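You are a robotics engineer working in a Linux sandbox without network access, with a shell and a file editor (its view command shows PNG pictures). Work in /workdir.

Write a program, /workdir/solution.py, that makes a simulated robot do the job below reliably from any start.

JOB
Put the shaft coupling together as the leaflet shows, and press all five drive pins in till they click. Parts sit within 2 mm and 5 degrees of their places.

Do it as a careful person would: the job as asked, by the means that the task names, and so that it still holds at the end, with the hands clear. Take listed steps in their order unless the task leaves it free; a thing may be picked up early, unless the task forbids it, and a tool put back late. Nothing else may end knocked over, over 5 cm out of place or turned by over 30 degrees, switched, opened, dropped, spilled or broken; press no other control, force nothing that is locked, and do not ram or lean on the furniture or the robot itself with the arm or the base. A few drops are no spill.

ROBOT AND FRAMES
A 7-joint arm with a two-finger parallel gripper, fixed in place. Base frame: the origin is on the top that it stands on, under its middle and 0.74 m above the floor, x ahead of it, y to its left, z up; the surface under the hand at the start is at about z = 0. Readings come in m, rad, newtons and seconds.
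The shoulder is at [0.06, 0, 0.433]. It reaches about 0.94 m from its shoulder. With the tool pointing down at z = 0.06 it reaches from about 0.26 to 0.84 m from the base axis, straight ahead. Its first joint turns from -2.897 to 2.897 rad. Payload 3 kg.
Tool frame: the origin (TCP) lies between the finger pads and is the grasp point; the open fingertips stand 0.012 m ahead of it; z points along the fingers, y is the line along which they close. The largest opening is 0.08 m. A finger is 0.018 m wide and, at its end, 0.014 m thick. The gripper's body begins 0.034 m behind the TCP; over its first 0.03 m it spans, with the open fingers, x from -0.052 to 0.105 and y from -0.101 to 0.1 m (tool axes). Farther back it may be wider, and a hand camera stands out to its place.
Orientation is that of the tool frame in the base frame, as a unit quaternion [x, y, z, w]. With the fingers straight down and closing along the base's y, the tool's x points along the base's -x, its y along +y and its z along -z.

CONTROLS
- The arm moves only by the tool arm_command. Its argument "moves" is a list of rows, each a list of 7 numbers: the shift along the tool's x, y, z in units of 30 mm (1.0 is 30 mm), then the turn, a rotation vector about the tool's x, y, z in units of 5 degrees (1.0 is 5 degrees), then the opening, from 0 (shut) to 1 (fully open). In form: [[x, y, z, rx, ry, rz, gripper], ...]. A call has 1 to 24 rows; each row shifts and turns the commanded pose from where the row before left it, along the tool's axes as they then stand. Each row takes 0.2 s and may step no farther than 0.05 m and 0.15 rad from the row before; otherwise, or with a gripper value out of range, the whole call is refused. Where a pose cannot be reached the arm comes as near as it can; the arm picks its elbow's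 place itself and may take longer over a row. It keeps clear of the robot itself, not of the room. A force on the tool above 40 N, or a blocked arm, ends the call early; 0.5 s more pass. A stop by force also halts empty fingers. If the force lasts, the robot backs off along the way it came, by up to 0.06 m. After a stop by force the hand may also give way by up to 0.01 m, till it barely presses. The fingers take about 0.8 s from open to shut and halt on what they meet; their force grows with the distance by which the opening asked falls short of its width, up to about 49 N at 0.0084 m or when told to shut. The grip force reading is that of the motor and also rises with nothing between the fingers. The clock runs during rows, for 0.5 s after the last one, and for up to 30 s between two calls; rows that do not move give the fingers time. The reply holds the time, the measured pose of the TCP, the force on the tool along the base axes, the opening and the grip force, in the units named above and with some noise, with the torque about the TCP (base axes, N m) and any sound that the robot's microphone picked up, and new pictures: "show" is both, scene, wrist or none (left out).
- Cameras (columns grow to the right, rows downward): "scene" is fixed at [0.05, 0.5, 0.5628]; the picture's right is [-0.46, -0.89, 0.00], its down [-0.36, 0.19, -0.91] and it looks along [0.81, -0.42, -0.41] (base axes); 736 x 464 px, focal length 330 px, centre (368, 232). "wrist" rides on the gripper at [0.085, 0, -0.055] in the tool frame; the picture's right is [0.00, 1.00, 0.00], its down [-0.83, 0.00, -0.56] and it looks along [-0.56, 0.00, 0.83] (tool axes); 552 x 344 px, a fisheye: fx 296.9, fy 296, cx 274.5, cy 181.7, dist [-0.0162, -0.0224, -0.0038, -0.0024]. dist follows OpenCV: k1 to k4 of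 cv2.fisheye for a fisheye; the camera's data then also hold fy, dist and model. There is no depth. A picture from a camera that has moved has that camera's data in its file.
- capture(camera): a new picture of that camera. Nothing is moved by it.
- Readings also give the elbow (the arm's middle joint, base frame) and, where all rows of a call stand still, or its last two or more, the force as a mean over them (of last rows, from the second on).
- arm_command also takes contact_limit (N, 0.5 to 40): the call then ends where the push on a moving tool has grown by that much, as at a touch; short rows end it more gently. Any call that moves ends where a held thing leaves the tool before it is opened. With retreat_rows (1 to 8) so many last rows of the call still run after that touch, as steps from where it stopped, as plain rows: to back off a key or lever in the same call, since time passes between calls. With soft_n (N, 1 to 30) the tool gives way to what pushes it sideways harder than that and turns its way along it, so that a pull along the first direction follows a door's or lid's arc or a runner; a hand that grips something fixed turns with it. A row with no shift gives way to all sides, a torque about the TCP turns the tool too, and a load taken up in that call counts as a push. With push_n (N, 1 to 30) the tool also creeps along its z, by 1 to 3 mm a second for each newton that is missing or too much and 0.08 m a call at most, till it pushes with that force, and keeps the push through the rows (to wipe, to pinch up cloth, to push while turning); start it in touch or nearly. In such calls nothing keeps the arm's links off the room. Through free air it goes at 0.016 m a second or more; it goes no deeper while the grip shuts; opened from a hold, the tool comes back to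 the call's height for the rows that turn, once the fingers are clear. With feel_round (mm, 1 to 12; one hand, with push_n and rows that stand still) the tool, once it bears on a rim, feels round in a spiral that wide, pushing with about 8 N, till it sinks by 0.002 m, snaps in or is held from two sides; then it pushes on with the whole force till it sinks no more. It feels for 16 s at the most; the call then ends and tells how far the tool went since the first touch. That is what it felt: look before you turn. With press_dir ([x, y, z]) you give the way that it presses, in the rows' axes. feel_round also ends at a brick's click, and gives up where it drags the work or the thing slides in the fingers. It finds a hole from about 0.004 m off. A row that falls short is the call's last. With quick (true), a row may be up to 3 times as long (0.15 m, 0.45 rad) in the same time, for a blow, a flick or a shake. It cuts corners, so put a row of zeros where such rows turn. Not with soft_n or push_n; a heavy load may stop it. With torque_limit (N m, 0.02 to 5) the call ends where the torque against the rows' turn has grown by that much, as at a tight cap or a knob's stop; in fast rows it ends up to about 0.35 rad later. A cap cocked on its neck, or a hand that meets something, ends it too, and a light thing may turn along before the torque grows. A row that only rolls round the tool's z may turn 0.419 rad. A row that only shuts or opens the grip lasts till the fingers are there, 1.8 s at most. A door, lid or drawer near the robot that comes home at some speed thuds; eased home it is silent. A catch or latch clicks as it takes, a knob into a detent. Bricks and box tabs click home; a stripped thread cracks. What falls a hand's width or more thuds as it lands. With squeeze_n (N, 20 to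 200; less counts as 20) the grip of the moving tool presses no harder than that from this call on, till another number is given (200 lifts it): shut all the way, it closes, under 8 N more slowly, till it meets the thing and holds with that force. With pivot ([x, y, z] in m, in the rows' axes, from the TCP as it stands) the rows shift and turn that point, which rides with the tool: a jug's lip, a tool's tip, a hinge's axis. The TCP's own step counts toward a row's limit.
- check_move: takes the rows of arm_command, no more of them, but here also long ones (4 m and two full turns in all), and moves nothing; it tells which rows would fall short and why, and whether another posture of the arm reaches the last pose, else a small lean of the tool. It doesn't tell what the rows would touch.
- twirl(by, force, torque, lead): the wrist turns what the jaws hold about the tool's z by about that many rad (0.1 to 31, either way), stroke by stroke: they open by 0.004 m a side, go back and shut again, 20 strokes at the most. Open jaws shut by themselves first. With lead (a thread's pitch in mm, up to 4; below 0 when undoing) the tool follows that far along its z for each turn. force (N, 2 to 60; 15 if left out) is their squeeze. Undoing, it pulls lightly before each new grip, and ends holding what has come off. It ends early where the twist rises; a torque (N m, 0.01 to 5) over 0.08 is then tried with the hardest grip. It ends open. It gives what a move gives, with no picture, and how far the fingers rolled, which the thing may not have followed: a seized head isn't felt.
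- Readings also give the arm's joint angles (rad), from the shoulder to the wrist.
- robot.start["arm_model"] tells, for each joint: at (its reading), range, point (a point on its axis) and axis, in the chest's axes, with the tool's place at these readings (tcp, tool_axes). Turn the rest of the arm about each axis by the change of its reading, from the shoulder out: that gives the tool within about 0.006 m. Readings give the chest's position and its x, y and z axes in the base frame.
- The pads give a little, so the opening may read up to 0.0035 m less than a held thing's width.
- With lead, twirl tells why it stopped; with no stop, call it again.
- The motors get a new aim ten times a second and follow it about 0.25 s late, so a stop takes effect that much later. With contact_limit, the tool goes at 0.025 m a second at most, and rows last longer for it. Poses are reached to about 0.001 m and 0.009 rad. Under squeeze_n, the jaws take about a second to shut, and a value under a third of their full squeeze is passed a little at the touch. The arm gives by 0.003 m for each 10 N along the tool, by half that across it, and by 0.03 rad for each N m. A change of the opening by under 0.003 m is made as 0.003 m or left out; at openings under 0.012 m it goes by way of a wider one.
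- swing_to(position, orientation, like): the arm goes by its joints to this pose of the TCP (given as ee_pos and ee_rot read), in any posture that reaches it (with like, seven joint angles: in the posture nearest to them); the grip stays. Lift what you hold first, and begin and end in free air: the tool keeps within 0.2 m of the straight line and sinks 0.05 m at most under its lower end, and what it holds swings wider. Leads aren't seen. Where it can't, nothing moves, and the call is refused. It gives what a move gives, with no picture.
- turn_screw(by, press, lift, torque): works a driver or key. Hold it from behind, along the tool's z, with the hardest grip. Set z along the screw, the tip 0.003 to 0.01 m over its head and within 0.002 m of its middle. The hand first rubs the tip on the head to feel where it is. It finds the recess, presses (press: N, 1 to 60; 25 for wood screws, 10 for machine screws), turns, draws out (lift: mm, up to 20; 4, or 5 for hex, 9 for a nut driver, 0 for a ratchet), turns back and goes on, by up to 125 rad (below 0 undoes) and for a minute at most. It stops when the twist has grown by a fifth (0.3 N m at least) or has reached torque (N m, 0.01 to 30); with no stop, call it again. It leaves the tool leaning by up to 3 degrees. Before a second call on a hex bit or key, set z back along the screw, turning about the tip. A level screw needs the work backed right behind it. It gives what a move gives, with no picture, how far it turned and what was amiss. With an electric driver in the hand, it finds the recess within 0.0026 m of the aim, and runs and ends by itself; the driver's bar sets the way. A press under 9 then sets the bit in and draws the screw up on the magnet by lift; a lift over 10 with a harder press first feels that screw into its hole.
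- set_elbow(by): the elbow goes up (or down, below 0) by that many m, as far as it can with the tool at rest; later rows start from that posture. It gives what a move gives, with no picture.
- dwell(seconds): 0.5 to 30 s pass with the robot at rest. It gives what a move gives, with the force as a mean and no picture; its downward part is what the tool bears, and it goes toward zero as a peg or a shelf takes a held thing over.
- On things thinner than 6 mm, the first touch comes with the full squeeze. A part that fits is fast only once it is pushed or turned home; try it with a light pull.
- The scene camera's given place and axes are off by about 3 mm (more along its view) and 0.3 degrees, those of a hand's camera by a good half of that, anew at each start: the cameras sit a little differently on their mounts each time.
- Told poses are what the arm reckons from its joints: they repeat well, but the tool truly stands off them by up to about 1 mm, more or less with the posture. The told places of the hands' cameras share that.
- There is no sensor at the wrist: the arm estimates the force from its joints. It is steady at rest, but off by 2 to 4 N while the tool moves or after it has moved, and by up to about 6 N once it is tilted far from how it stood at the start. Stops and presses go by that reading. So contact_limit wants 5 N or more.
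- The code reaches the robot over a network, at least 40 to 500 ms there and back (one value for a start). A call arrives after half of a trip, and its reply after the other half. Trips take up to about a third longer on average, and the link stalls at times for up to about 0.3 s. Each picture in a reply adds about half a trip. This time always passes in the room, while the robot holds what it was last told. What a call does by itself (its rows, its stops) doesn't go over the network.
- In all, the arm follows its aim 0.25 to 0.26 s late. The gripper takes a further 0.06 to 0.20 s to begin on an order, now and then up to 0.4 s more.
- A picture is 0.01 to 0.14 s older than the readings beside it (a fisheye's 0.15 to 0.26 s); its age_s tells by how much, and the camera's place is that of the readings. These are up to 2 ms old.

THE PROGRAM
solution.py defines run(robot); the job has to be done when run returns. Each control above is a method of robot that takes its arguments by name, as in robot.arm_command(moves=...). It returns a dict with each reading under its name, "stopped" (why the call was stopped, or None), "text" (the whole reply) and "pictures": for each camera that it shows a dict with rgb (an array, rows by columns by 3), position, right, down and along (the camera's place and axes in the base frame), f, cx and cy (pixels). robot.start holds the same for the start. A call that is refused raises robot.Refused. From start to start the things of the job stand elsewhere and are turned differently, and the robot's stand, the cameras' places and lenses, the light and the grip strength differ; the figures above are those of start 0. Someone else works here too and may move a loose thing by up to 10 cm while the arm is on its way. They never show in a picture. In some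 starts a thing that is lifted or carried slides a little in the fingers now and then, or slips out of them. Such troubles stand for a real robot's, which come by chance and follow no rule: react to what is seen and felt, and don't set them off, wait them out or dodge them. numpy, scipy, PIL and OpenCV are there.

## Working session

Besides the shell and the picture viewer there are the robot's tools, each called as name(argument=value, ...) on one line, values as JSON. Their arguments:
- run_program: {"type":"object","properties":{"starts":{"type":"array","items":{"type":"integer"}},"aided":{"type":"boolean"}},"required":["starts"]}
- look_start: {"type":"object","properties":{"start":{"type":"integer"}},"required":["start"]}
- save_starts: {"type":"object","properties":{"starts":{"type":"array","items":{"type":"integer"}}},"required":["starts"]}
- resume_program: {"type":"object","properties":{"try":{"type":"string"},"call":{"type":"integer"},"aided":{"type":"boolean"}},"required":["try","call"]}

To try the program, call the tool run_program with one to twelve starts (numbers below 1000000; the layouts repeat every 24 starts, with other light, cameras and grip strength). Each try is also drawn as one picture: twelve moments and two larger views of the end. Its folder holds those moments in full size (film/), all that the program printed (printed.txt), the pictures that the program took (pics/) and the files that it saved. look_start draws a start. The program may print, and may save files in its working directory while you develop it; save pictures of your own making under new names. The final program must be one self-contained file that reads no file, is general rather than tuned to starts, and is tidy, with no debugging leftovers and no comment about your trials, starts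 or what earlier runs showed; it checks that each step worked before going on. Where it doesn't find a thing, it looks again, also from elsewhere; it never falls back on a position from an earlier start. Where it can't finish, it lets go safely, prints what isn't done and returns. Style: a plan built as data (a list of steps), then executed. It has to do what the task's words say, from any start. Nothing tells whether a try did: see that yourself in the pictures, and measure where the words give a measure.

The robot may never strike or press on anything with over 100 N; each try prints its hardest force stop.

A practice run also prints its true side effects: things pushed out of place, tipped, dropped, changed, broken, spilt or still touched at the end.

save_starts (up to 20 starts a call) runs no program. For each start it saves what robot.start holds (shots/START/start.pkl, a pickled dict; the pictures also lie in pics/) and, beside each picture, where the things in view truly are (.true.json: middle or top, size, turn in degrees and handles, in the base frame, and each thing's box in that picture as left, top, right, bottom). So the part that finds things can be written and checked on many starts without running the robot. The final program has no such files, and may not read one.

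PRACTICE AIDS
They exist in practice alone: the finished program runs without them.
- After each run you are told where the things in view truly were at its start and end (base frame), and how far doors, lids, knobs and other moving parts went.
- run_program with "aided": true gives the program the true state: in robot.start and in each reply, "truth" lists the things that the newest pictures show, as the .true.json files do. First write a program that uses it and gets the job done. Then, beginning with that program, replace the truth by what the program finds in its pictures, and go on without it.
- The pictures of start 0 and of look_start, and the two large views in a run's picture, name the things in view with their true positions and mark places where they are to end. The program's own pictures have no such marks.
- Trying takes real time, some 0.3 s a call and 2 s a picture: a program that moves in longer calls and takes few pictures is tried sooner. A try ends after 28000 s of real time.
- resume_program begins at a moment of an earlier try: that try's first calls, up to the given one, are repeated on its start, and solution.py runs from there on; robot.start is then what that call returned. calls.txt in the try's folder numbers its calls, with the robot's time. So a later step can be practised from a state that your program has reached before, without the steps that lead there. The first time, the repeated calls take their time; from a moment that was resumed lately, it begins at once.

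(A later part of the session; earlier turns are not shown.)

run_program(starts=[207,212,213,214,215,216,217,218,219,220,221,222])

```text
start 207: the program ran to its end; ended at 1779 s after 827 calls; force stops 6, the hardest at 46 N; side effects: none; picture: runs/060_start207/film.png
truly, at the start (base frame, m): steel coupling half middle [0.238, 0.268, 0.023], turned 34.0 degrees; centring plug middle [0.434, 0.321, 0.02], turned -85.0 degrees; alloy coupling half middle [0.305, 0.071, 0.019], turned -102.0 degrees; buffer bush middle [0.295, 0.673, 0.01], turned 136.0 degrees; buffer bush middle [0.33, 0.507, 0.01], turned 5.0 degrees; buffer bush middle [0.341, 0.442, 0.01], turned 153.0 degrees; buffer bush middle [0.5, 0.62, 0.01], turned 26.0 degrees; buffer bush middle [0.413, 0.395, 0.01], turned -1.0 degrees; drive pin middle [0.46, 0.247, 0.008], turned -84.0 degrees; drive pin middle [0.485, 0.143, 0.008], turned -167.0 degrees; drive pin middle [0.393, 0.261, 0.008], turned 131.0 degrees; drive pin middle [0.53, -0.072, 0.008], turned -78.0 degrees; drive pin middle [0.394, -0.132, 0.008], turned -26.0 degrees
truly, at the end (base frame, m): steel coupling half middle [0.188, 0.222, 0.023], turned 30.0 degrees; centring plug middle [0.434, 0.321, 0.02], turned -85.0 degrees; alloy coupling half middle [0.305, 0.071, 0.019], turned -102.0 degrees; buffer bush middle [0.295, 0.673, 0.01], turned 136.0 degrees; buffer bush middle [0.233, 0.475, 0.01], turned -79.0 degrees; buffer bush middle [0.18, 0.261, 0.04], turned 154.0 degrees; buffer bush middle [0.221, 0.241, 0.051], turned -31.0 degrees; drive pin middle [0.46, 0.247, 0.008], turned -84.0 degrees; drive pin middle [0.485, 0.143, 0.008], turned -167.0 degrees; drive pin middle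 [0.393, 0.261, 0.008], turned 131.0 degrees; drive pin middle [0.53, -0.072, 0.008], turned -78.0 degrees; drive pin middle [0.394, -0.132, 0.008], turned -26.0 degrees; shaft coupling leaflet middle [0.628, 0.343, 0.133], turned -89.0 degrees
put bush 1 into a pocket: the steel isn't where it was
put bush 1 into a pocket: dropped on purpose
put bush 2 into a pocket: the arm was stopped: stopped in row 1: the force on the tool passed its limit at 40 N (the readings are from after the stop); the commanded pose is now the measured one
put bush 2 into a pocket: the bush doesn't go in
put bush 2 into a pocket: the arm was stopped: stopped in row 1: the force on the tool passed its limit at 40 N (the readings are from after the stop); the commanded pose is now the measured one
put bush 2 into a pocket: dropped on purpose
put bush 2 into a pocket: the arm was stopped: stopped in row 1: the force on the tool changed by as much as was asked; the commanded pose now lies on the row's line, as far along as the tool got
put bush 2 into a pocket: the arm was stopped: stopped in row 1: the force on the tool passed its limit at 41 N (the readings are from after the stop); the commanded pose is now the measured one
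put bush 2 into a pocket: the arm was stopped: stopped in row 1: the force on the tool passed its limit at 46 N (the readings are from after the stop); the commanded pose is now the measured one
put bush 2 into a pocket: the arm was stopped: stopped in row 3: the force on the tool changed by as much as was asked; the commanded pose now lies on the row's line, as far along as the tool got
put bush 2 into a pocket: the arm was stopped: stopped in row 1: the force on the tool passed its limit at 43 N (the readings are from after the stop); the commanded pose is now the measured one
put bush 2 into a pocket: the arm was stopped: stopped in row 1: the force on the tool passed its limit at 44 N (the readings are from after the stop); the commanded pose is now the measured one
put bush 2 into a pocket: the arm was stopped: stopped in row 4: the force on the tool changed by as much as was asked; the commanded pose now lies on the row's line, as far along as the tool got
put bush 2 into a pocket: the bush isn't between the fingers
Not done: put bush 2 into a pocket; put bush 3 into a pocket; put bush 4 into a pocket; put bush 5 into a pocket; put the plug into the bore; put the alloy half on, keyway over keyway; set pin 1 into its hole; press pin 1 till it clicks; set pin 2 into its hole; press pin 2 till it clicks; set pin 3 into its hole; press pin 3 till it clicks; set pin 4 into its hole; press pin 4 till it clicks; set pin 5 into its hole; press pin 5 till it clicks; look the coupling over; move clear

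start 212: the program ran to its end; ended at 1472 s after 711 calls; force stops 0; side effects: none; picture: runs/060_start212/film.png
truly, at the start (base frame, m): steel coupling half middle [0.276, 0.472, 0.023], turned 83.0 degrees; centring plug middle [0.26, 0.261, 0.02], turned -163.0 degrees; alloy coupling half middle [0.211, 0.086, 0.019], turned 170.0 degrees; buffer bush middle [0.28, 0.346, 0.01], turned 59.0 degrees; buffer bush middle [0.328, 0.761, 0.01], turned 87.0 degrees; buffer bush middle [0.266, 0.725, 0.01], turned 56.0 degrees; buffer bush middle [0.461, 0.677, 0.01], turned -87.0 degrees; buffer bush middle [0.352, 0.615, 0.01], turned 126.0 degrees; drive pin middle [0.455, 0.467, 0.008], turned 65.0 degrees; drive pin middle [0.464, 0.422, 0.008], turned -31.0 degrees; drive pin middle [0.464, 0.389, 0.008], turned 58.0 degrees; drive pin middle [0.319, 0.187, 0.008], turned -96.0 degrees; drive pin middle [0.414, 0.41, 0.008], turned 179.0 degrees
truly, at the end (base frame, m): steel coupling half middle [0.216, 0.417, 0.023], turned 79.0 degrees; centring plug middle [0.216, 0.417, 0.048], turned -158.0 degrees; alloy coupling half middle [0.216, 0.417, 0.069], turned 79.0 degrees; drive pin middle [0.233, 0.38, 0.052], turned -52.0 degrees; drive pin middle [0.256, 0.422, 0.052], turned 32.0 degrees; drive pin middle [0.224, 0.456, 0.052], turned 57.0 degrees; drive pin middle [0.187, 0.389, 0.052], turned -167.0 degrees; drive pin middle [0.181, 0.436, 0.053], turned 133.0 degrees; pin block middle [0.43, 0.21, 0.013], turned -90.0 degrees; shaft coupling leaflet middle [0.619, 0.417, 0.133], turned -89.0 degrees
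put the plug into the bore: dropped on purpose
put the alloy half on, keyway over keyway: dropped on purpose
set pin 2 into its hole: dropped on purpose
set pin 2 into its hole: the arm was stopped: stopped in row 6: the held thing left the tool; the commanded pose is now the measured one
set pin 3 into its hole: dropped on purpose
The coupling is assembled and all five pins are pressed home.

start 213: the program ran to its end; ended at 1305 s after 590 calls; force stops 0; side effects: none; picture: runs/060_start213/film.png
truly, at the start (base frame, m): steel coupling half middle [0.595, 0.093, 0.023], turned -55.0 degrees; centring plug middle [0.442, 0.093, 0.02], turned 46.0 degrees; alloy coupling half middle [0.283, -0.078, 0.019], turned -153.0 degrees; buffer bush middle [0.584, 0.322, 0.01], turned -173.0 degrees; buffer bush middle [0.647, 0.18, 0.01], turned 64.0 degrees; buffer bush middle [0.747, 0.118, 0.01], turned 101.0 degrees; buffer bush middle [0.685, 0.289, 0.01], turned 149.0 degrees; buffer bush middle [0.593, 0.233, 0.01], turned -74.0 degrees; drive pin middle [0.709, 0.048, 0.008], turned -131.0 degrees; drive pin middle [0.555, -0.194, 0.008], turned 102.0 degrees; drive pin middle [0.556, -0.144, 0.008], turned 37.0 degrees; drive pin middle [0.466, 0.179, 0.008], turned -77.0 degrees; drive pin middle [0.351, 0.048, 0.008], turned 78.0 degrees; pin block middle [0.487, -0.146, 0.013], turned -129.0 degrees; shaft coupling leaflet middle [0.854, 0.011, 0.133], turned -137.0 degrees
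truly, at the end (base frame, m): steel coupling half middle [0.594, 0.093, 0.023], turned -55.0 degrees; centring plug middle [0.59, 0.092, 0.06], turned 25.0 degrees; alloy coupling half middle [0.283, -0.078, 0.019], turned -153.0 degrees; buffer bush middle [0.618, 0.061, 0.04], turned 163.0 degrees; buffer bush middle [0.571, 0.061, 0.04], turned -9.0 degrees; buffer bush middle [0.556, 0.106, 0.04], turned 91.0 degrees; buffer bush middle [0.595, 0.133, 0.04], turned 135.0 degrees; buffer bush middle [0.632, 0.105, 0.04], turned -88.0 degrees; drive pin middle [0.482, 0.424, 0.008], turned -156.0 degrees; drive pin middle [0.555, -0.194, 0.008], turned 102.0 degrees; drive pin middle [0.556, -0.144, 0.008], turned 37.0 degrees; drive pin middle [0.466, 0.179, 0.008], turned -77.0 degrees; drive pin middle [0.351, 0.048, 0.008], turned 78.0 degrees; shaft coupling leaflet middle [0.854, 0.011, 0.133], turned -137.0 degrees; pin block middle [0.487, -0.146, 0.013], turned -129.0 degrees
put bush 4 into a pocket: dropped on purpose
put bush 5 into a pocket: dropped on purpose
put the plug into the bore: dropped on purpose
put the plug into the bore: the plug doesn't show in its place
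put the plug into the bore: the plug doesn't show in its place
put the plug into the bore: the plug doesn't show in its place
put the plug into the bore: the plug doesn't show in its place
put the plug into the bore: the plug doesn't show in its place
put the plug into the bore: the plug doesn't show in its place
put the plug into the bore: the plug doesn't show in its place
put the plug into the bore: the plug doesn't show in its place
put the plug into the bore: the plug doesn't show in its place
put the plug into the bore: the plug doesn't show in its place
put the plug into the bore: the plug doesn't show in its place
Not done: put the plug into the bore; put the alloy half on, keyway over keyway; set pin 1 into its hole; press pin 1 till it clicks; set pin 2 into its hole; press pin 2 till it clicks; set pin 3 into its hole; press pin 3 till it clicks; set pin 4 into its hole; press pin 4 till it clicks; set pin 5 into its hole; press pin 5 till it clicks; look the coupling over; move clear

start 214: the program ran to its end; ended at 1616 s after 890 calls; force stops 0; side effects: none; picture: runs/060_start214/film.png
truly, at the start (base frame, m): steel coupling half middle [0.527, 0.043, 0.023], turned 41.0 degrees; centring plug middle [0.636, 0.086, 0.02], turned 77.0 degrees; alloy coupling half middle [0.239, 0.049, 0.019], turned -76.0 degrees; buffer bush middle [0.56, -0.055, 0.01], turned -147.0 degrees; buffer bush middle [0.668, 0.322, 0.01], turned 113.0 degrees; buffer bush middle [0.568, 0.156, 0.01], turned -85.0 degrees; buffer bush middle [0.777, 0.058, 0.01], turned -106.0 degrees; drive pin middle [0.411, 0.071, 0.008], turned -101.0 degrees; drive pin middle [0.389, -0.153, 0.008], turned -14.0 degrees; drive pin middle [0.436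, -0.01, 0.008], turned -83.0 degrees; drive pin middle [0.254, -0.316, 0.008], turned -162.0 degrees; drive pin middle [0.243, -0.24, 0.008], turned -106.0 degrees; shaft coupling leaflet middle [0.654, -0.199, 0.133], turned -138.0 degrees; pin block middle [0.417, -0.191, 0.013], turned -135.0 degrees
truly, at the end (base frame, m): steel coupling half middle [0.527, 0.043, 0.023], turned 42.0 degrees; centring plug middle [0.527, 0.043, 0.048], turned 94.0 degrees; alloy coupling half middle [0.527, 0.043, 0.069], turned 42.0 degrees; drive pin middle [0.557, 0.07, 0.052], turned -65.0 degrees; drive pin middle [0.561, 0.023, 0.052], turned -53.0 degrees; drive pin middle [0.518, 0.004, 0.052], turned -79.0 degrees; drive pin middle [0.487, 0.039, 0.052], turned -163.0 degrees; drive pin middle [0.511, 0.08, 0.052], turned 76.0 degrees; shaft coupling leaflet middle [0.658, -0.197, 0.133], turned -138.0 degrees; pin block middle [0.417, -0.191, 0.013], turned -135.0 degrees
put the plug into the bore: dropped on purpose
put the alloy half on, keyway over keyway: dropped on purpose
set pin 2 into its hole: the arm was stopped: the held thing left the tool; the commanded pose is now the measured one
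set pin 3 into its hole: the arm was stopped: stopped in row 1: the held thing left the tool; the commanded pose is now the measured one
set pin 3 into its hole: the arm was stopped: stopped in row 3: the held thing left the tool; the commanded pose is now the measured one
set pin 3 into its hole: dropped on purpose
set pin 4 into its hole: the arm was stopped: the held thing left the tool; the commanded pose is now the measured one
set pin 5 into its hole: the arm was stopped: stopped in row 2: the held thing left the tool; the commanded pose is now the measured one
The coupling is assembled and all five pins are pressed home.

start 215: the program ran to its end; ended at 1570 s after 792 calls; force stops 0; side effects: none; picture: runs/060_start215/film.png
truly, at the start (base frame, m): steel coupling half middle [0.17, 0.333, 0.023], turned -150.0 degrees; centring plug middle [0.226, 0.555, 0.02], turned 109.0 degrees; alloy coupling half middle [0.223, 0.122, 0.019], turned 68.0 degrees; buffer bush middle [0.143, 0.563, 0.01], turned 66.0 degrees; buffer bush middle [0.318, 0.695, 0.01], turned 136.0 degrees; buffer bush middle [0.358, 0.517, 0.01], turned -128.0 degrees; buffer bush middle [0.189, 0.654, 0.01], turned 106.0 degrees; buffer bush middle [0.298, 0.362, 0.01], turned -116.0 degrees; drive pin middle [0.326, 0.081, 0.008], turned 90.0 degrees; drive pin middle [0.285, 0.479, 0.008], turned 110.0 degrees; drive pin middle [0.404, 0.358, 0.008], turned 68.0 degrees; drive pin middle [0.462, 0.106, 0.008], turned 141.0 degrees; drive pin middle [0.435, 0.227, 0.008], turned 124.0 degrees; shaft coupling leaflet middle [0.582, 0.352, 0.133], turned -89.0 degrees; pin block middle [0.38, 0.16, 0.013], turned -90.0 degrees
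truly, at the end (base frame, m): steel coupling half middle [0.169, 0.333, 0.023], turned -149.0 degrees; centring plug middle [0.169, 0.333, 0.048], turned -48.0 degrees; alloy coupling half middle [0.169, 0.333, 0.069], turned -149.0 degrees; drive pin middle [0.209, 0.33, 0.052], turned 20.0 degrees; drive pin middle [0.178, 0.294, 0.052], turned 69.0 degrees; drive pin middle [0.135, 0.313, 0.052], turned 57.0 degrees; drive pin middle [0.139, 0.359, 0.052], turned 108.0 degrees; drive pin middle [0.185, 0.37, 0.052], turned 127.0 degrees; pin block middle [0.38, 0.16, 0.013], turned -90.0 degrees; shaft coupling leaflet middle [0.582, 0.352, 0.133], turned -89.0 degrees
put bush 4 into a pocket: dropped on purpose
put the plug into the bore: dropped on purpose
put the alloy half on, keyway over keyway: dropped on purpose
set pin 1 into its hole: dropped on purpose
set pin 4 into its hole: the arm was stopped: the held thing left the tool; the commanded pose is now the measured one
set pin 4 into its hole: dropped on purpose
The coupling is assembled and all five pins are pressed home.

start 216: the program ran to its end; ended at 1106 s after 631 calls; force stops 0; side effects: none; picture: runs/060_start216/film.png
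truly, at the start (base frame, m): steel coupling half middle [0.753, 0.28, 0.023], turned 139.0 degrees; centring plug middle [0.27, -0.181, 0.02], turned 89.0 degrees; alloy coupling half middle [0.312, 0.0, 0.019], turned -111.0 degrees; buffer bush middle [0.377, 0.093, 0.01], turned -165.0 degrees; buffer bush middle [0.705, 0.443, 0.01], turned 36.0 degrees; buffer bush middle [0.503, 0.343, 0.01], turned -159.0 degrees; buffer bush middle [0.749, 0.121, 0.01], turned 23.0 degrees; buffer bush middle [0.668, 0.185, 0.01], turned 114.0 degrees; drive pin middle [0.757, 0.055, 0.008], turned -41.0 degrees; drive pin middle [0.435, 0.027, 0.008], turned 176.0 degrees; drive pin middle [0.538, -0.159, 0.008], turned -60.0 degrees; drive pin middle [0.506, -0.062, 0.008], turned -65.0 degrees; drive pin middle [0.482, -0.222, 0.008], turned 24.0 degrees
truly, at the end (base frame, m): steel coupling half middle [0.757, 0.182, 0.023], turned 140.0 degrees; centring plug middle [0.759, 0.156, 0.069], turned 20.0 degrees; alloy coupling half middle [0.571, 0.259, 0.019], turned 96.0 degrees; buffer bush middle [0.766, 0.143, 0.04], turned -125.0 degrees; buffer bush middle [0.796, 0.179, 0.04], turned 13.0 degrees; buffer bush middle [0.723, 0.161, 0.04], turned 180.0 degrees; buffer bush middle [0.772, 0.219, 0.04], turned 43.0 degrees; buffer bush middle [0.726, 0.208, 0.04], turned 115.0 degrees; drive pin middle [0.757, 0.055, 0.008], turned -41.0 degrees; drive pin middle [0.577, 0.186, 0.008], turned 136.0 degrees; drive pin middle [0.538, -0.159, 0.008], turned -60.0 degrees; drive pin middle [0.506, -0.062, 0.008], turned -65.0 degrees; drive pin middle [0.482, -0.222, 0.008], turned 24.0 degrees; shaft coupling leaflet middle [0.803, -0.084, 0.133], turned -136.0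 degrees
put bush 1 into a pocket: the bush isn't where it was
put the plug into the bore: dropped on purpose
put the alloy half on, keyway over keyway: dropped on purpose
set pin 1 into its hole: the alloy isn't where it was
set pin 1 into its hole: the arm was stopped: stopped in row 4: the force on the tool changed by as much as was asked; the commanded pose now lies on the row's line, as far along as the tool got
set pin 1 into its hole: the alloy isn't where it was
set pin 1 into its hole: the alloy isn't where it was
set pin 1 into its hole: the alloy isn't where it was
set pin 1 into its hole: the alloy isn't where it was
set pin 1 into its hole: the alloy isn't where it was
set pin 1 into its hole: the alloy isn't where it was
set pin 1 into its hole: the alloy isn't where it was
set pin 1 into its hole: the alloy isn't where it was
set pin 1 into its hole: the alloy isn't where it was
set pin 1 into its hole: the alloy isn't where it was
Not done: set pin 1 into its hole; press pin 1 till it clicks; set pin 2 into its hole; press pin 2 till it clicks; set pin 3 into its hole; press pin 3 till it clicks; set pin 4 into its hole; press pin 4 till it clicks; set pin 5 into its hole; press pin 5 till it clicks; look the coupling over; move clear

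start 217: the program did not end by itself; ended at 425 s after 255 calls; force stops 0; side effects: pc upper is still touched; picture: runs/060_start217/film.png
truly, at the start (base frame, m): steel coupling half middle [0.627, 0.287, 0.023], turned -78.0 degrees; centring plug middle [0.364, -0.087, 0.02], turned 69.0 degrees; alloy coupling half middle [0.193, -0.052, 0.019], turned 45.0 degrees; buffer bush middle [0.688, 0.176, 0.01], turned -50.0 degrees; buffer bush middle [0.561, -0.034, 0.01], turned -79.0 degrees; buffer bush middle [0.498, 0.059, 0.01], turned -42.0 degrees; buffer bush middle [0.294, 0.033, 0.01], turned -100.0 degrees; buffer bush middle [0.437, 0.002, 0.01], turned -66.0 degrees; drive pin middle [0.67, 0.034, 0.008], turned -7.0 degrees; drive pin middle [0.492, -0.221, 0.008], turned 26.0 degrees; drive pin middle [0.405, -0.276, 0.008], turned -32.0 degrees; drive pin middle [0.268, -0.004, 0.008], turned -158.0 degrees; drive pin middle [0.548, -0.091, 0.008], turned 62.0 degrees; shaft coupling leaflet middle [0.692, -0.197, 0.133], turned -135.0 degrees
truly, at the end (base frame, m): steel coupling half middle [0.627, 0.287, 0.023], turned -78.0 degrees; centring plug middle [0.627, 0.287, 0.048], turned 94.0 degrees; alloy coupling half middle [0.529, 0.203, 0.101], turned -79.0 degrees; buffer bush middle [0.643, 0.323, 0.04], turned -38.0 degrees; buffer bush middle [0.667, 0.283, 0.04], turned -49.0 degrees; buffer bush middle [0.635, 0.248, 0.04], turned -7.0 degrees; buffer bush middle [0.597, 0.313, 0.04], turned -29.0 degrees; buffer bush middle [0.593, 0.267, 0.04], turned -43.0 degrees; drive pin middle [0.67, 0.034, 0.008], turned -7.0 degrees; drive pin middle [0.268, -0.004, 0.008], turned -158.0 degrees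; shaft coupling leaflet middle [0.692, -0.197, 0.133], turned -135.0 degrees
put bush 2 into a pocket: dropped on purpose
put the plug into the bore: dropped on purpose

start 218: the program ran to its end; ended at 1243 s after 754 calls; force stops 0; side effects: none; picture: runs/060_start218/film.png
truly, at the start (base frame, m): steel coupling half middle [0.587, 0.093, 0.023], turned 136.0 degrees; centring plug middle [0.404, -0.007, 0.02], turned -150.0 degrees; alloy coupling half middle [0.219, -0.06, 0.019], turned 131.0 degrees; buffer bush middle [0.701, 0.275, 0.01], turned -171.0 degrees; buffer bush middle [0.491, -0.027, 0.01], turned -52.0 degrees; buffer bush middle [0.442, 0.384, 0.01], turned 54.0 degrees; buffer bush middle [0.437, 0.248, 0.01], turned 75.0 degrees; buffer bush middle [0.493, 0.061, 0.01], turned -180.0 degrees; drive pin middle [0.706, 0.125, 0.008], turned 134.0 degrees; drive pin middle [0.422, 0.093, 0.008], turned 69.0 degrees; drive pin middle [0.385, -0.081, 0.008], turned 139.0 degrees; drive pin middle [0.381, 0.059, 0.008], turned 48.0 degrees; drive pin middle [0.455, -0.278, 0.008], turned 22.0 degrees; shaft coupling leaflet middle [0.728, -0.134, 0.133], turned -135.0 degrees; pin block middle [0.417, -0.191, 0.013], turned -135.0 degrees
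truly, at the end (base frame, m): steel coupling half middle [0.586, 0.094, 0.023], turned 137.0 degrees; centring plug middle [0.586, 0.093, 0.048], turned -121.0 degrees; alloy coupling half middle [0.586, 0.094, 0.069], turned 137.0 degrees; drive pin middle [0.626, 0.088, 0.052], turned -57.0 degrees; drive pin middle [0.551, 0.074, 0.052], turned -132.0 degrees; drive pin middle [0.594, 0.054, 0.052], turned -13.0 degrees; drive pin middle [0.557, 0.121, 0.052], turned 138.0 degrees; drive pin middle [0.604, 0.13, 0.052], turned 25.0 degrees; shaft coupling leaflet middle [0.728, -0.134, 0.133], turned -135.0 degrees; pin block middle [0.417, -0.191, 0.013], turned -135.0 degrees
put bush 5 into a pocket: dropped on purpose
put the plug into the bore: the arm was stopped: stopped in row 1: the held thing left the tool; the commanded pose is now the measured one
put the plug into the bore: dropped on purpose
put the alloy half on, keyway over keyway: dropped on purpose
set pin 4 into its hole: the arm was stopped: stopped in row 1: the held thing left the tool; the commanded pose is now the measured one
set pin 4 into its hole: dropped on purpose
set pin 4 into its hole: dropped on purpose
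The coupling is assembled and all five pins are pressed home.

start 219: the program ran to its end; ended at 1431 s after 812 calls; force stops 1, the hardest at 46 N; side effects: none; picture: runs/060_start219/film.png
truly, at the start (base frame, m): steel coupling half middle [0.349, 0.47, 0.023], turned -84.0 degrees; centring plug middle [0.233, 0.547, 0.02], turned 5.0 degrees; alloy coupling half middle [0.25, 0.154, 0.019], turned 10.0 degrees; buffer bush middle [0.424, 0.608, 0.01], turned 114.0 degrees; buffer bush middle [0.488, 0.667, 0.01], turned -107.0 degrees; buffer bush middle [0.4, 0.748, 0.01], turned -10.0 degrees; buffer bush middle [0.232, 0.619, 0.01], turned 138.0 degrees; buffer bush middle [0.228, 0.7, 0.01], turned 62.0 degrees; drive pin middle [0.461, 0.556, 0.008], turned 35.0 degrees; drive pin middle [0.497, 0.112, 0.008], turned -68.0 degrees; drive pin middle [0.313, 0.289, 0.008], turned 169.0 degrees; drive pin middle [0.478, 0.054, 0.008], turned 74.0 degrees; drive pin middle [0.304, 0.244, 0.008], turned -69.0 degrees; shaft coupling leaflet middle [0.636, 0.42, 0.133], turned -90.0 degrees; pin block middle [0.421, 0.178, 0.013], turned -84.0 degrees
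truly, at the end (base frame, m): steel coupling half middle [0.344, 0.467, 0.023], turned -81.0 degrees; centring plug middle [0.344, 0.467, 0.048], turned -93.0 degrees; alloy coupling half middle [0.344, 0.467, 0.069], turned -81.0 degrees; drive pin middle [0.316, 0.495, 0.052], turned 85.0 degrees; drive pin middle [0.383, 0.461, 0.052], turned 16.0 degrees; drive pin middle [0.35, 0.428, 0.052], turned -60.0 degrees; drive pin middle [0.362, 0.503, 0.052], turned 81.0 degrees; drive pin middle [0.308, 0.449, 0.052], turned -151.0 degrees; shaft coupling leaflet middle [0.636, 0.42, 0.133], turned -90.0 degrees; pin block middle [0.421, 0.178, 0.013], turned -84.0 degrees
put bush 3 into a pocket: dropped on purpose
put bush 4 into a pocket: the arm was stopped: stopped in row 1: the force on the tool passed its limit at 46 N (the readings are from after the stop); the commanded pose is now the measured one
put the plug into the bore: dropped on purpose
put the alloy half on, keyway over keyway: dropped on purpose
set pin 2 into its hole: dropped on purpose
set pin 4 into its hole: dropped on purpose
The coupling is assembled and all five pins are pressed home.

start 220: the program ran to its end; ended at 894 s after 562 calls; force stops 1, the hardest at 40 N; side effects: none; picture: runs/060_start220/film.png
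truly, at the start (base frame, m): steel coupling half middle [0.413, 0.374, 0.023], turned -176.0 degrees; centring plug middle [0.308, 0.285, 0.02], turned -137.0 degrees; alloy coupling half middle [0.213, 0.036, 0.019], turned -103.0 degrees; buffer bush middle [0.157, 0.51, 0.01], turned 176.0 degrees; buffer bush middle [0.458, 0.624, 0.01], turned -133.0 degrees; buffer bush middle [0.235, 0.33, 0.01], turned -87.0 degrees; buffer bush middle [0.323, 0.525, 0.01], turned -27.0 degrees; buffer bush middle [0.335, 0.654, 0.01], turned -167.0 degrees; drive pin middle [0.263, 0.158, 0.008], turned -39.0 degrees; drive pin middle [0.303, 0.437, 0.008], turned 24.0 degrees; drive pin middle [0.195, 0.257, 0.008], turned -114.0 degrees; drive pin middle [0.527, 0.038, 0.008], turned -14.0 degrees; drive pin middle [0.367, 0.04, 0.008], turned -103.0 degrees; pin block middle [0.43, 0.11, 0.013], turned -90.0 degrees; shaft coupling leaflet middle [0.611, 0.335, 0.133], turned -94.0 degrees
truly, at the end (base frame, m): steel coupling half middle [0.413, 0.374, 0.023], turned -177.0 degrees; centring plug middle [0.413, 0.374, 0.048], turned -134.0 degrees; alloy coupling half middle [0.413, 0.374, 0.069], turned -177.0 degrees; drive pin middle [0.444, 0.399, 0.052], turned 42.0 degrees; drive pin middle [0.373, 0.372, 0.052], turned -156.0 degrees; drive pin middle [0.447, 0.352, 0.052], turned -46.0 degrees; drive pin middle [0.403, 0.335, 0.052], turned -75.0 degrees; drive pin middle [0.398, 0.411, 0.052], turned 104.0 degrees; shaft coupling leaflet middle [0.611, 0.335, 0.133], turned -94.0 degrees; pin block middle [0.43, 0.109, 0.013], turned -90.0 degrees
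put bush 4 into a pocket: dropped on purpose
put the alloy half on, keyway over keyway: dropped on purpose
The coupling is assembled and all five pins are pressed home.

start 221: the program ran to its end; ended at 1444 s after 864 calls; force stops 0; side effects: none; picture: runs/060_start221/film.png
truly, at the start (base frame, m): steel coupling half middle [0.313, 0.407, 0.023], turned 146.0 degrees; centring plug middle [0.18, 0.4, 0.02], turned 142.0 degrees; alloy coupling half middle [0.237, 0.228, 0.019], turned 9.0 degrees; buffer bush middle [0.265, 0.737, 0.01], turned 38.0 degrees; buffer bush middle [0.392, 0.542, 0.01], turned 124.0 degrees; buffer bush middle [0.152, 0.63, 0.01], turned 162.0 degrees; buffer bush middle [0.391, 0.59, 0.01], turned -3.0 degrees; buffer bush middle [0.247, 0.674, 0.01], turned -34.0 degrees; drive pin middle [0.267, 0.532, 0.008], turned -134.0 degrees; drive pin middle [0.198, 0.498, 0.008], turned 121.0 degrees; drive pin middle [0.451, 0.362, 0.008], turned 131.0 degrees; drive pin middle [0.335, 0.192, 0.008], turned 36.0 degrees; drive pin middle [0.433, 0.06, 0.008], turned -118.0 degrees
truly, at the end (base frame, m): steel coupling half middle [0.313, 0.407, 0.023], turned 146.0 degrees; centring plug middle [0.313, 0.407, 0.048], turned -147.0 degrees; alloy coupling half middle [0.313, 0.407, 0.069], turned 146.0 degrees; drive pin middle [0.282, 0.382, 0.052], turned 44.0 degrees; drive pin middle [0.28, 0.429, 0.052], turned -87.0 degrees; drive pin middle [0.327, 0.369, 0.052], turned -65.0 degrees; drive pin middle [0.353, 0.408, 0.052], turned 5.0 degrees; drive pin middle [0.324, 0.445, 0.052], turned 54.0 degrees; shaft coupling leaflet middle [0.579, 0.4, 0.133], turned -90.0 degrees; pin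 block middle [0.38, 0.16, 0.013], turned -90.0 degrees
put the plug into the bore: the arm was stopped: the held thing left the tool; the commanded pose is now the measured one
put the plug into the bore: the plug doesn't go in
put the alloy half on, keyway over keyway: dropped on purpose
set pin 2 into its hole: the arm was stopped: the held thing left the tool; the commanded pose is now the measured one
set pin 2 into its hole: the arm was stopped: the held thing left the tool; the commanded pose is now the measured one
set pin 2 into its hole: dropped on purpose
The coupling is assembled and all five pins are pressed home.

start 222: the program ran to its end; ended at 1225 s after 684 calls; force stops 0; side effects: none; picture: runs/060_start222/film.png
truly, at the start (base frame, m): steel coupling half middle [0.683, 0.176, 0.023], turned -77.0 degrees; centring plug middle [0.494, 0.061, 0.02], turned 67.0 degrees; alloy coupling half middle [0.325, -0.094, 0.019], turned -133.0 degrees; buffer bush middle [0.457, 0.012, 0.01], turned -171.0 degrees; buffer bush middle [0.765, 0.291, 0.01], turned 101.0 degrees; buffer bush middle [0.854, 0.151, 0.01], turned 74.0 degrees; buffer bush middle [0.571, 0.111, 0.01], turned -48.0 degrees; buffer bush middle [0.547, 0.275, 0.01], turned -147.0 degrees; drive pin middle [0.457, 0.082, 0.008], turned 30.0 degrees; drive pin middle [0.412, 0.051, 0.008], turned 7.0 degrees; drive pin middle [0.541, 0.014, 0.008], turned -107.0 degrees; drive pin middle [0.251, -0.209, 0.008], turned -146.0 degrees; drive pin middle [0.342, -0.295, 0.008], turned 116.0 degrees
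truly, at the end (base frame, m): steel coupling half middle [0.683, 0.176, 0.023], turned -77.0 degrees; centring plug middle [0.683, 0.176, 0.048], turned 92.0 degrees; alloy coupling half middle [0.683, 0.176, 0.069], turned -76.0 degrees; drive pin middle [0.692, 0.137, 0.052], turned 119.0 degrees; drive pin middle [0.698, 0.213, 0.052], turned -116.0 degrees; drive pin middle [0.723, 0.173, 0.052], turned -16.0 degrees; drive pin middle [0.649, 0.155, 0.052], turned -119.0 degrees; drive pin middle [0.652, 0.202, 0.052], turned 110.0 degrees; shaft coupling leaflet middle [0.714, -0.153, 0.133], turned -131.0 degrees
put the plug into the bore: the arm was stopped: stopped in row 3: the held thing left the tool; the commanded pose is now the measured one
put the plug into the bore: dropped on purpose
put the alloy half on, keyway over keyway: dropped on purpose
set pin 3 into its hole: the arm was stopped: the held thing left the tool; the commanded pose is now the measured one
set pin 5 into its hole: dropped on purpose
The coupling is assembled and all five pins are pressed home.
```

```bash
cd /workdir; ls runs/060_start217; cat runs/060_start217/printed.txt; tail -12 runs/060_start217/trace.txt | cut -c1-250; tail -4 runs/060_start217/all.txt | cut -c1-300; tail -4 runs/060_start217/calls.txt | cut -c1-300
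```

```text
all.txt
calls.txt
film
film.png
pics
printed.txt
solution.py
trace.txt
put bush 2 into a pocket: dropped on purpose
put the plug into the bore: dropped on purpose
[391]     arm_command STOP stopped in row 13: TOUCH [] F [5.9, 0.8, -1.2] at [627.5 285.6  72.9]
[391]   insert True way 18.0 off [-0.46 -0.52  6.52] F [5.9, 0.8, -1.2]
[396]   fit_seated plug v57 sup 0.94 d [ 0.23  0.23 -0.37] r [ 0.88 -0.29 -0.  ]  
[396] STEP 9 put the alloy half on, keyway over keyway
[403]   fit_level alloy v58 sup 0.54 d [ 1.97 -0.03 -0.63] r [0. 0. 0.]  
[403]   fit_level alloy v58 sup 0.89 d [ 0.02  0.01 -0.2 ] r [0.   0.   0.22]  
[403] PLAN w46 alloy at [192.62 -52.88  18.27] -> steel0 cost 3.5 (1.7,0.5) tilts 45,45 q [-0.15  0.46 -0.08  2.79 -0.11  0.68 -0.03] [0.43 0.6  0.02 2.05 2.21 0.38 0.56] 1.0s
[408]   fit_level alloy v59 sup 0.85 d [-1.98  1.7  -0.35] r [0.   0.   0.01]  
[408]   fit_level alloy v59 sup 0.86 d [ 0.65 -0.36  0.26] r [0.   0.   0.02]  
[416]   pick True 0.0454
[416]    vias 1 0.2s
[424]   measure_grip alloy v60 sup 0.84 d [-0.75 -0.19 -0.9 ] r [-0.   -0.19 -0.56]  
[419.8] swing_to 0 {} at [447.2  48.5 128.3] F [2.4, -1.2, -4.1] T [-0.17, 0.01, -0.04] o 0.0454 q [-0.02  0.45 -0.03  2.39  0.7   0.92  0.06] 
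[421.6] swing_to 0 {} at [517.4 143.  128.1] F [1.4, -1.4, -3.7] T [0.02, -0.1, 0.07] o 0.0454 q [ 0.18  0.48 -0.02  2.36  1.54  0.73  0.18] 
[423.7] swing_to 0 {} at [528.4 201.4 118.2] F [1.7, -3.5, -2.5] T [0.18, -0.12, 0.31] o 0.0454 q [ 0.39  0.52 -0.02  2.32  2.37  0.55  0.3 ] 
[424.5] arm_command 1 {'show': 'wrist'} at [528.3 201.5 117.2] F [2.2, -2.8, -1.9] T [0.09, -0.01, 0.34] o 0.0454 q [ 0.39  0.52 -0.02  2.32  2.38  0.55  0.3 ] 
252 419.8 s swing_to
253 421.6 s swing_to
254 423.7 s swing_to
255 424.5 s arm_command
```

```bash
cd /workdir && echo 212; sed -n '/press pin 1/,$p' runs/060_start212/trace.txt | grep -E "STEP|snap|push|SETBACK|FAULT|STOP" | cut -c1-200; echo; echo 216;  sed -n '/STEP 8/,$p' runs/060_start216/trace.txt | head -75 | cut -c1-200
```

```text
212
[669] STEP 11 press pin 1 till it clicks
[700]     arm_command   ['heard: snap'] F [-1.0, -3.1, 12.8] at [239.2 488.   85.2]
[705]   push True
[705] STEP 12 set pin 2 into its hole
[740] FAULT pin from seat [ 0.49  0.59 31.28] depth 0.01
[742] !! SETBACK in insert dropped on purpose
[849]     arm_command STOP stopped in row 6: the held thing left the tool [] F [0.6, 0.1, -0.5] at [250.  437.1 143.1]
[849] !! SETBACK in pick the arm was stopped: stopped in row 6: the held thing left the tool; the commanded pose is now the measured one
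[974] STEP 13 press pin 2 till it clicks
[1000]     arm_command   ['heard: snap'] F [0.0, -1.9, 13.9] at [187.4 390.5  85.4]
[1006]   push True
[1006] STEP 14 set pin 3 into its hole
[1082] FAULT pin from seat [-1.01  0.09 15.63] depth 0.01
[1084] !! SETBACK in insert dropped on purpose
[1203]     arm_command STOP stopped in row 6: TOUCH [] F [-0.5, -1.1, -0.9] at [233.4 380.9 103.2]
[1216] STEP 15 press pin 3 till it clicks
[1243]     arm_command   ['heard: snap'] F [0.3, -3.5, 9.4] at [234.1 381.7  85.5]
[1248]   push True
[1248] STEP 16 set pin 4 into its hole
[1290] STEP 17 press pin 4 till it clicks
[1318]     arm_command   ['heard: snap'] F [-1.6, -2.6, 11.4] at [256.  421.8  85.4]
[1323]   push True
[1323] STEP 18 set pin 5 into its hole
[1395]     arm_command STOP stopped in row 5: TOUCH [] F [-0.6, -1.3, 0.9] at [225.7 462.8  98.6]
[1401]     arm_command STOP stopped in row 7: TOUCH [] F [-1.4, -0.7, -0.5] at [226.5 462.7  98.4]
[1406]     arm_command STOP stopped in row 6: TOUCH [] F [-0.8, 0.0, -1.1] at [226.5 463.6  99.4]
[1412]     arm_command STOP stopped in row 6: TOUCH [] F [0.3, 0.4, -0.5] at [225.5 463.1  98.8]
[1425] STEP 19 press pin 5 till it clicks
[1452]     arm_command   ['heard: snap'] F [0.6, 1.4, 10.6] at [225.4 457.1  85.5]
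[1458]   push True
[1458] STEP 20 look the coupling over
[1469] STEP 21 move clear

216
[294] STEP 8 put the plug into the bore
[294] PLAN w28 plug at [ 271.53 -182.82   20.  ] -> steel0 cost 1.9 (0.1,0.7) tilts 30,30 q [-0.71  0.42  0.    2.61 -0.01  0.64 -0.  ] [0.19 0.84 0.   1.64 0.92 0.57 1.34] 0.9s
[296]    vias 1 0.1s
[302]   fit_level plug v37 sup 0.82 d [-2.56  1.31  0.06] r [-0.  0.  0.]  
[302]   fit_level plug v37 sup 0.82 d [0.21 2.09 0.07] r [-0.  0.  0.]  
[310]   pick True 0.0273
[310]    vias 1 0.1s
[315]   measure_grip plug v38 sup 0.96 d [-0.04  0.61  0.45] r [ 0.  -0.1  0. ]  
[315]   measure_grip plug v38 sup 0.98 d [ 0.34  0.57 -0.11] r [ 0.   -2.46  0.  ]  
[315]   fit_level steel v38 sup 0.80 d [-0.15 -0.11 -0.02] r [-0.   -0.    0.54]  
[321] FAULT plug from seat [-0.04  0.57 16.99] depth 0.018
[322] !! SETBACK in insert dropped on purpose
[326]    vias 1 0.1s
[353] map 3s steel(0.757,0.182) alloy(0.313,0.001) block(0.502,-0.127) pinL(0.435,0.028) pinL(0.757,0.055) pinL(0.506,-0.058) pinL(0.482,-0.222) pinL(0.536,-0.160) posts 14 leaflet True
[380] map 6s steel(0.757,0.182) alloy(0.313,0.001) block(0.502,-0.127) pinL(0.757,0.056) pinL(0.435,0.027) pinL(0.506,-0.058) pinL(0.482,-0.222) pinL(0.536,-0.160) posts 27 leaflet True
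[397]   fit_level steel v53 sup 0.70 d [ 0.1   0.22 -0.16] r [ 0.  0. -0.]  
[397]   fit_level steel v53 sup 0.70 d [ 0.    0.   -0.02] r [0.   0.   0.46]  
[397]   fit_seated plug v52 sup 0.56 d [ 0.17 -2.65  7.52] r [ 0.99  0.14 -0.08]  
[397]   fit_seated plug v53 sup 0.77 d [-3.21 -0.97  8.48] r [ 3.14 -5.03  0.17]  
[397]   stock plug [0]
[397] map 6s steel(0.757,0.182) alloy(0.313,0.001) block(0.502,-0.127) pinL(0.757,0.056) pinL(0.435,0.027) pinL(0.506,-0.058) pinL(0.482,-0.222) pinL(0.536,-0.160) posts 27 leaflet True
[397]   fit_seated plug v53 sup 0.77 d [-3.21 -0.97  8.48] r [ 3.14 -5.03  0.17]  
[408]   fit_level steel v54 sup 0.91 d [ 0.07 -0.04  0.13] r [ 0. -0.  0.]  
[425]   push True
[425] STEP 9 put the alloy half on, keyway over keyway
[432]   fit_level alloy v55 sup 0.56 d [ 0.46 -0.53 -0.28] r [-0. -0. -0.]  
[432]   fit_level alloy v55 sup 0.90 d [-0.02  0.04 -0.02] r [-0.   -0.   -0.08]  
[432] PLAN w46 alloy at [313.39   0.71  18.79] -> steel0 cost 1.4 (0.3,0.2) tilts 30,30 q [ 0.    0.4  -0.    2.68  0.02  0.58 -0.  ] [ 0.19  0.8  -0.01  1.66  0.9   0.58  1.36] 1.1s
[437]   fit_level alloy v56 sup 0.92 d [ 0.26  1.25 -0.21] r [-0.    0.   -0.09]  
[437]   fit_level alloy v56 sup 0.92 d [0.14 0.07 0.02] r [-0.    0.   -0.09]  
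[445]   pick True 0.0456
[449]   measure_grip alloy v57 sup 0.66 d [-0.36  0.51  5.12] r [0.   0.73 1.64]  
[449]   measure_grip alloy v57 sup 0.80 d [-1.26  0.56  6.69] r [-0.    1.96  1.21]  
[452] FAULT alloy from seat [-46.29 -51.55  31.84] depth 0.018
[457]    vias 1 0.1s
[486] map 4s steel(0.757,0.182) alloy(0.679,0.107) block(0.502,-0.126) pinL(0.435,0.028) pinL(0.756,0.057) pinL(0.482,-0.221) pinL(0.505,-0.060) pinL(0.539,-0.157) posts 18 leaflet True
[498]   stock alloy []
[498] map 4s steel(0.757,0.182) alloy(0.679,0.107) block(0.502,-0.126) pinL(0.435,0.028) pinL(0.756,0.057) pinL(0.482,-0.221) pinL(0.505,-0.060) pinL(0.539,-0.157) posts 18 leaflet True
[498]   ON TOP alloy [0.68 0.11 0.04]
[498]   ON TOP alloy [0.68 0.11 0.04]
[510]   fit_level alloy v68 sup 0.57 d [ 3.15 -1.55 -3.23] r [1.51 2.38 0.  ]  
[510]   fit_level alloy v68 sup 0.88 d [ 0.06  0.1  -0.13] r [-0.13 -0.08  0.27]  
[510] PLAN w46 alloy at [682.6  105.77  41.5 ] -> steel0 cost 0.7 (0.3,0.0) tilts 9,-0 q [ 0.24  0.67 -0.05  2.01  1.35  0.27  0.11] [ 0.26  0.88 -0.    1.44  0.    0.82  1.48] 0.2s
[516]   fit_level alloy v69 sup 0.84 d [-0.16 -0.24  0.22] r [-0.09  0.02 -0.13]  
[516]   fit_level alloy v69 sup 0.84 d [-0.16 -0.24  0.22] r [-0.09  0.02 -0.13]  
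[525]   pick True 0.0456
[529]   measure_grip alloy v70 sup 0.80 d [-0.05  0.77 -0.68] r [-0.    0.17 -0.03]  
[529]   measure_grip alloy v70 sup 0.82 d [-0.04  0.78 -0.7 ] r [-0.    0.27 -0.04]  
[534]   measure_grip alloy v71 sup 0.85 d [0.09 0.1  0.27] r [-0.   -0.03 -0.07]  
[534]   measure_grip alloy v71 sup 0.85 d [0.09 0.1  0.28] r [-0.   -0.03 -0.06]  
[534]   fit_level steel v71 sup 0.81 d [-0.15  0.09  0.13] r [0.   0.   0.09]  
[542]   insert True way 17.9 off [-0.5  -0.07  1.23] F [0.2, -0.1, -4.3]
[547]   fit_seated alloy v72 sup 0.91 d [-0.51 -0.13 -0.38] r [-0.4  -0.14  0.03]  
[547] STEP 10 set pin 1 into its hole
[547] PLAN w18 pin at [435.32  27.86   7.8 ] -> alloy2 cost 1.7 (0.9,0.3) tilts 45,-39 q [-0.21  0.68 -0.03  2.25  0.81  0.94  0.2 ] [ 0.05  0.84 -0.02  1.57  0.99  0.85 -2.08] 0.5s
[553]   fit_level pin v73 sup 0.93 d [-1.55 -0.53 -0.11] r [0.   0.   0.01]  
[553]   fit_level pin v73 sup 0.92 d [ 0.13 -0.59 -0.11] r [ 0.    0.   -1.32]  
[553]   fit_level pin v73 sup 0.52 d [-1.27 -1.19 -0.09] r [-0.    0.   -0.29]  
[562]   pick True 0.0168
[562]    vias 1 0.1s
[569]   measure_grip pin v74 sup 0.95 d [-0.2  -1.13 -0.01] r [ 0.   -0.48 -0.  ]  
[569]   measure_grip pin v74 sup 0.95 d [-0.21 -1.13 -0.01] r [ 0.   -0.83 -0.  ]  
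[569]   fit_level alloy v74 sup 0.93 d [-0.08 -0.12  0.07] r [ 0.   -0.   -0.24]  
[576]   insert True way 10.0 off [-0.04  0.03  0.94] F [-1.2, -2.1, -1.5]
[581] PLAN w18 pin at [766.15 143.15  73.71] -> alloy3 cost 0.2 (0.0,0.0) tilts 0,0 q [ 0.2   0.84 -0.    1.45  0.    0.84 -1.72] [ 0.24  0.98 -0.    1.2   0.    0.96 -2.73] 0.1s
[584]   fit_seated pin v75 sup 0.75 d [1.07 0.35 0.16] r [-1.64  2.85  0.03]  
[584]   fit_level steel v75 sup 0.87 d [0.3  0.09 0.01] r [ 0.  0. -0.]  
[594]   pick True 0.0168
[597]   measure_grip pin v76 sup 0.54 d [ 0.2  -0.55 -0.22] r [ 0.    0.97 -0.  ]  
[597]   measure_grip pin v76 sup 0.63 d [ 3.82 -0.42  1.27] r [ 0.    2.05 -0.  ]  
[597]   fit_level alloy v76 sup 0.25 d [ 1.77 -0.35 -0.09] r [0.   0.   2.19]  
[604]     arm_command STOP stopped in row 4: TOUCH [] F [1.7, 0.2, -0.8] at [520.5 356.   61.6]
[604] !! SETBACK in recover the arm was stopped: stopped in row 4: the force on the tool changed by as much as was asked; the commanded pose now lies on the row's line, as far along as the tool got
[623]    vias 1 0.1s
[647] map 2s steel(0.757,0.182) block(0.502,-0.127) pinL(0.758,0.055) pinL(0.539,-0.158) pinL(0.482,-0.221) pinL(0.577,0.187) pinL(0.505,-0.062) posts 46 leaflet True
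```

```bash
cd /workdir && free -m; cat /sys/fs/cgroup/memory.max /sys/fs/cgroup/memory.peak /sys/fs/cgroup/memory.events 2>/dev/null; dmesg 2>/dev/null | tail -5; cat src/30_fit.py
```

```text
               total        used        free      shared  buff/cache   available
Mem:            3984         379        3216          13         625        3605
Swap:              0           0           0


# ---------------------------------------------------------------------------------------------
# Fine measurement: fitting a thing's outline to the edges in close pictures
# ---------------------------------------------------------------------------------------------

EDGE_STEP = 0.5     # pixels between samples across an edge
EDGE_FLOOR = 0.035  # contrast per pixel below which there is no edge
MOUNT_DOUBT = np.array([0.003] * 3 + [0.2 * DEG] * 3)


class Edges:
    """A thing's visible outline in one view, with the picture's edge strength across it."""

    def __init__(self, view, thing, others, reach):
        local, tangents = outline(thing.shape, apply(inverse(thing.pose), [view.eye])[0])
        points, tangents = apply(thing.pose, local), tangents @ thing.pose[:3, :3].T
        seen = sample(view.clear, view.project(points)) > 0.99
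        for other in others:
            back = inverse(other.pose)
            grow = -0.0005 if other is thing.host else 0.0007
            seen &= ~shadowed(other.shape, apply(back, [view.eye])[0], apply(back, points), grow)
        self.points, tangents = points[seen], tangents[seen]
        self.pixels = view.project(self.points)
        along = view.project(self.points + 1e-4 * tangents) - self.pixels
        along /= np.linalg.norm(along, axis=1, keepdims=True) + 1e-12
        across = along[:, ::-1] * [1, -1]
        # Pixels by which the outline moves across itself, per metre that a point moves.
        self.gain = np.stack([((view.project(self.points + 1e-5 * axis) - self.pixels) * across).sum(1) / 1e-5
                              for axis in np.eye(3)], -1)
        self.offsets = np.arange(-reach, reach + 0.01, EDGE_STEP)
        steps = np.arange(-reach - 1, reach + 1.01, EDGE_STEP)
        line = self.pixels[:, None] + steps[:, None] * across[:, None]
        profile = sum(sample(view.contrast, line + side * along[:, None]) for side in (-1.5, -0.5, 0.5, 1.5)) / 4
        slope = (profile[:, 4:] - profile[:, :-4] + profile[:, 3:-1] - profile[:, 1:-3]) / 3
        self.strength = np.linalg.norm(slope, axis=-1)

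    def jacobian(self, about, axes):
        """Pixels of motion across the outline per shift along, and turn about, the given axes."""
        return np.hstack([self.gain @ axes, np.cross(self.points - about, self.gain) @ axes])

    def nearest(self, spread):
        """Offset of the likeliest edge from each outline point, and how much to trust it."""
        power, rows = self.strength, np.arange(len(self.points))
        peak = (power[:, 1:-1] >= power[:, :-2]) & (power[:, 1:-1] > power[:, 2:])
        merit = peak * power[:, 1:-1] * np.exp(-0.5 * (self.offsets[1:-1] / spread) ** 2)
        best = merit.argmax(1) + 1
        before, top, after = power[rows, best - 1], power[rows, best], power[rows, best + 1]
        fraction = np.clip(0.5 * (after - before) / np.maximum(2 * top - before - after, 1e-9), -0.5, 0.5)
        return self.offsets[best] + EDGE_STEP * fraction, peak.any(1) * ramp(top, EDGE_FLOOR, 3 * EDGE_FLOOR)


def vote(thing, view, others, axes, search):
    """The pose, within the search ranges, at which most of the outline lies on edges."""
    distance = np.linalg.norm(thing.middle - view.eye)
    reach = int(np.clip(1.5 * view.focal[0] * np.max(search[:3]) / distance, 6, 36))
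    edges = Edges(view, thing, others, reach)
    if len(edges.points) < 12:
        return thing.pose
    jacobian = edges.jacobian(thing.middle, axes)
    counts = np.clip(search * np.sqrt((jacobian ** 2).mean(0)) / 1.2, 0, 9).round().astype(int)
    changes = np.array(list(product(*[np.linspace(-s, s, 2 * n + 1) if n else [0.0] for s, n in zip(search, counts)])))
    index = np.clip(np.round((changes @ jacobian.T + reach) / EDGE_STEP).astype(int), 0, len(edges.offsets) - 1)
    merit = np.sqrt(np.minimum(edges.strength, 0.3))[np.arange(len(edges.points)), index].mean(1)
    best = changes[np.argmax(merit * (1 - 0.03 * ((changes / np.maximum(search, 1e-9)) ** 2).sum(1)))]
    return nudge(thing.pose, np.append(axes @ best[:3], axes @ best[3:]), thing.middle)


def fit(thing, views, others, doubt, axes=np.eye(3), search=None, mount_error=None):
    """Fit a copy of the thing to the views. Returns its pose and the share of its outline that was found.

    doubt is how far the pose may be off (standard deviations of shifts along and turns about the
    axes). With mount_error, that array is fitted too, in place.
    """
    trial = Thing(thing.kind, thing.pose, thing.slot)
    if search is not None:
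        trial.pose = vote(trial, views[0], others, axes, np.array(search))
    doubt = np.maximum(np.append(doubt, np.zeros(6) if mount_error is None else MOUNT_DOUBT), 1e-7)
    support = 0.0
    for spread in (3.0, 2.5, 2.0, 1.5, 1.2, 1.2, 1.2) if mount_error is None else np.linspace(4, 1.2, 10):
        rows, offsets, trust = [], [], []
        for view in views:
            edges = Edges(view, trial, others, int(2 * spread + 1))
            offset, weight = edges.nearest(spread)
            rows.append(np.hstack([edges.jacobian(trial.middle, axes), -edges.jacobian(view.eye, view.tool[:3, :3])]))
            offsets.append(offset)
            trust.append(weight)
        rows, offsets, trust = np.vstack(rows) * doubt, np.concatenate(offsets), np.concatenate(trust)
        if len(offsets) < 12:
            return thing.pose, 0.0
        support = float(np.mean((trust > 0) & (np.abs(offsets) < 1.3)))
        turned = Rotation.from_matrix(trial.pose[:3, :3] @ thing.pose[:3, :3].T).as_rotvec()
        drift = np.concatenate([(trial.middle - thing.middle) @ axes, turned @ axes,
                                np.zeros(6) if mount_error is None else mount_error]) / doubt
        drift[doubt <= 1e-7] = 0
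        step = np.zeros(12)
        for _ in range(4):
            weight = trust / (1 + ((offsets - rows @ step) / (0.5 * spread)) ** 2) / 1.5 ** 2
            step = np.linalg.solve((rows.T * weight) @ rows + np.eye(12), (rows.T * weight) @ offsets - drift)
        step *= doubt
        trial.pose = nudge(trial.pose, np.append(axes @ step[:3], axes @ step[3:6]), trial.middle)
        if mount_error is not None:
            mount_error += step[6:]
            for view in views:
                view.remount(mount_error)
    return trial.pose, support


def bolt_circle_turn(thing, views):
    """By how much, within a tenth of a turn, a coupling half's holes are turned from where they are thought."""
    top, total = thing.shape.holes[-1][2], 0j
    for view in views:
        face, circle = (view.project(apply(thing.pose, ring(radius, top, 180))) for radius in (0.054, 0.040))
        plain = np.median(sample(view.contrast, face), 0)
        unlike = np.linalg.norm(sample(view.contrast, circle) - plain, axis=1)
        seen = sample(view.clear, circle)
        unlike -= np.average(unlike, weights=seen + 1e-6)
        total += (seen * unlike * np.exp(5j * np.arange(180) * 2 * DEG)).sum()
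    return np.angle(total) / 5


def keyway(thing, views):
    """The turn from a coupling half's x axis to its keyway, a dark notch in the bore; None if in doubt."""
    top, turns = thing.shape.holes[0][2], np.arange(5) * 72 * DEG
    notches = apply(thing.pose @ turn(2, turns), lattice([0.0156, 0.0162, 0.0168], [-0.002, 0, 0.002], [top]))
    shades = np.mean([sample(view.brightness, view.project(notches)).mean(1) for view in views], 0)
    darkest, next_darkest = np.sort(shades)[:2]
    return turns[shades.argmin()] if next_darkest - darkest > 0.2 else None
```

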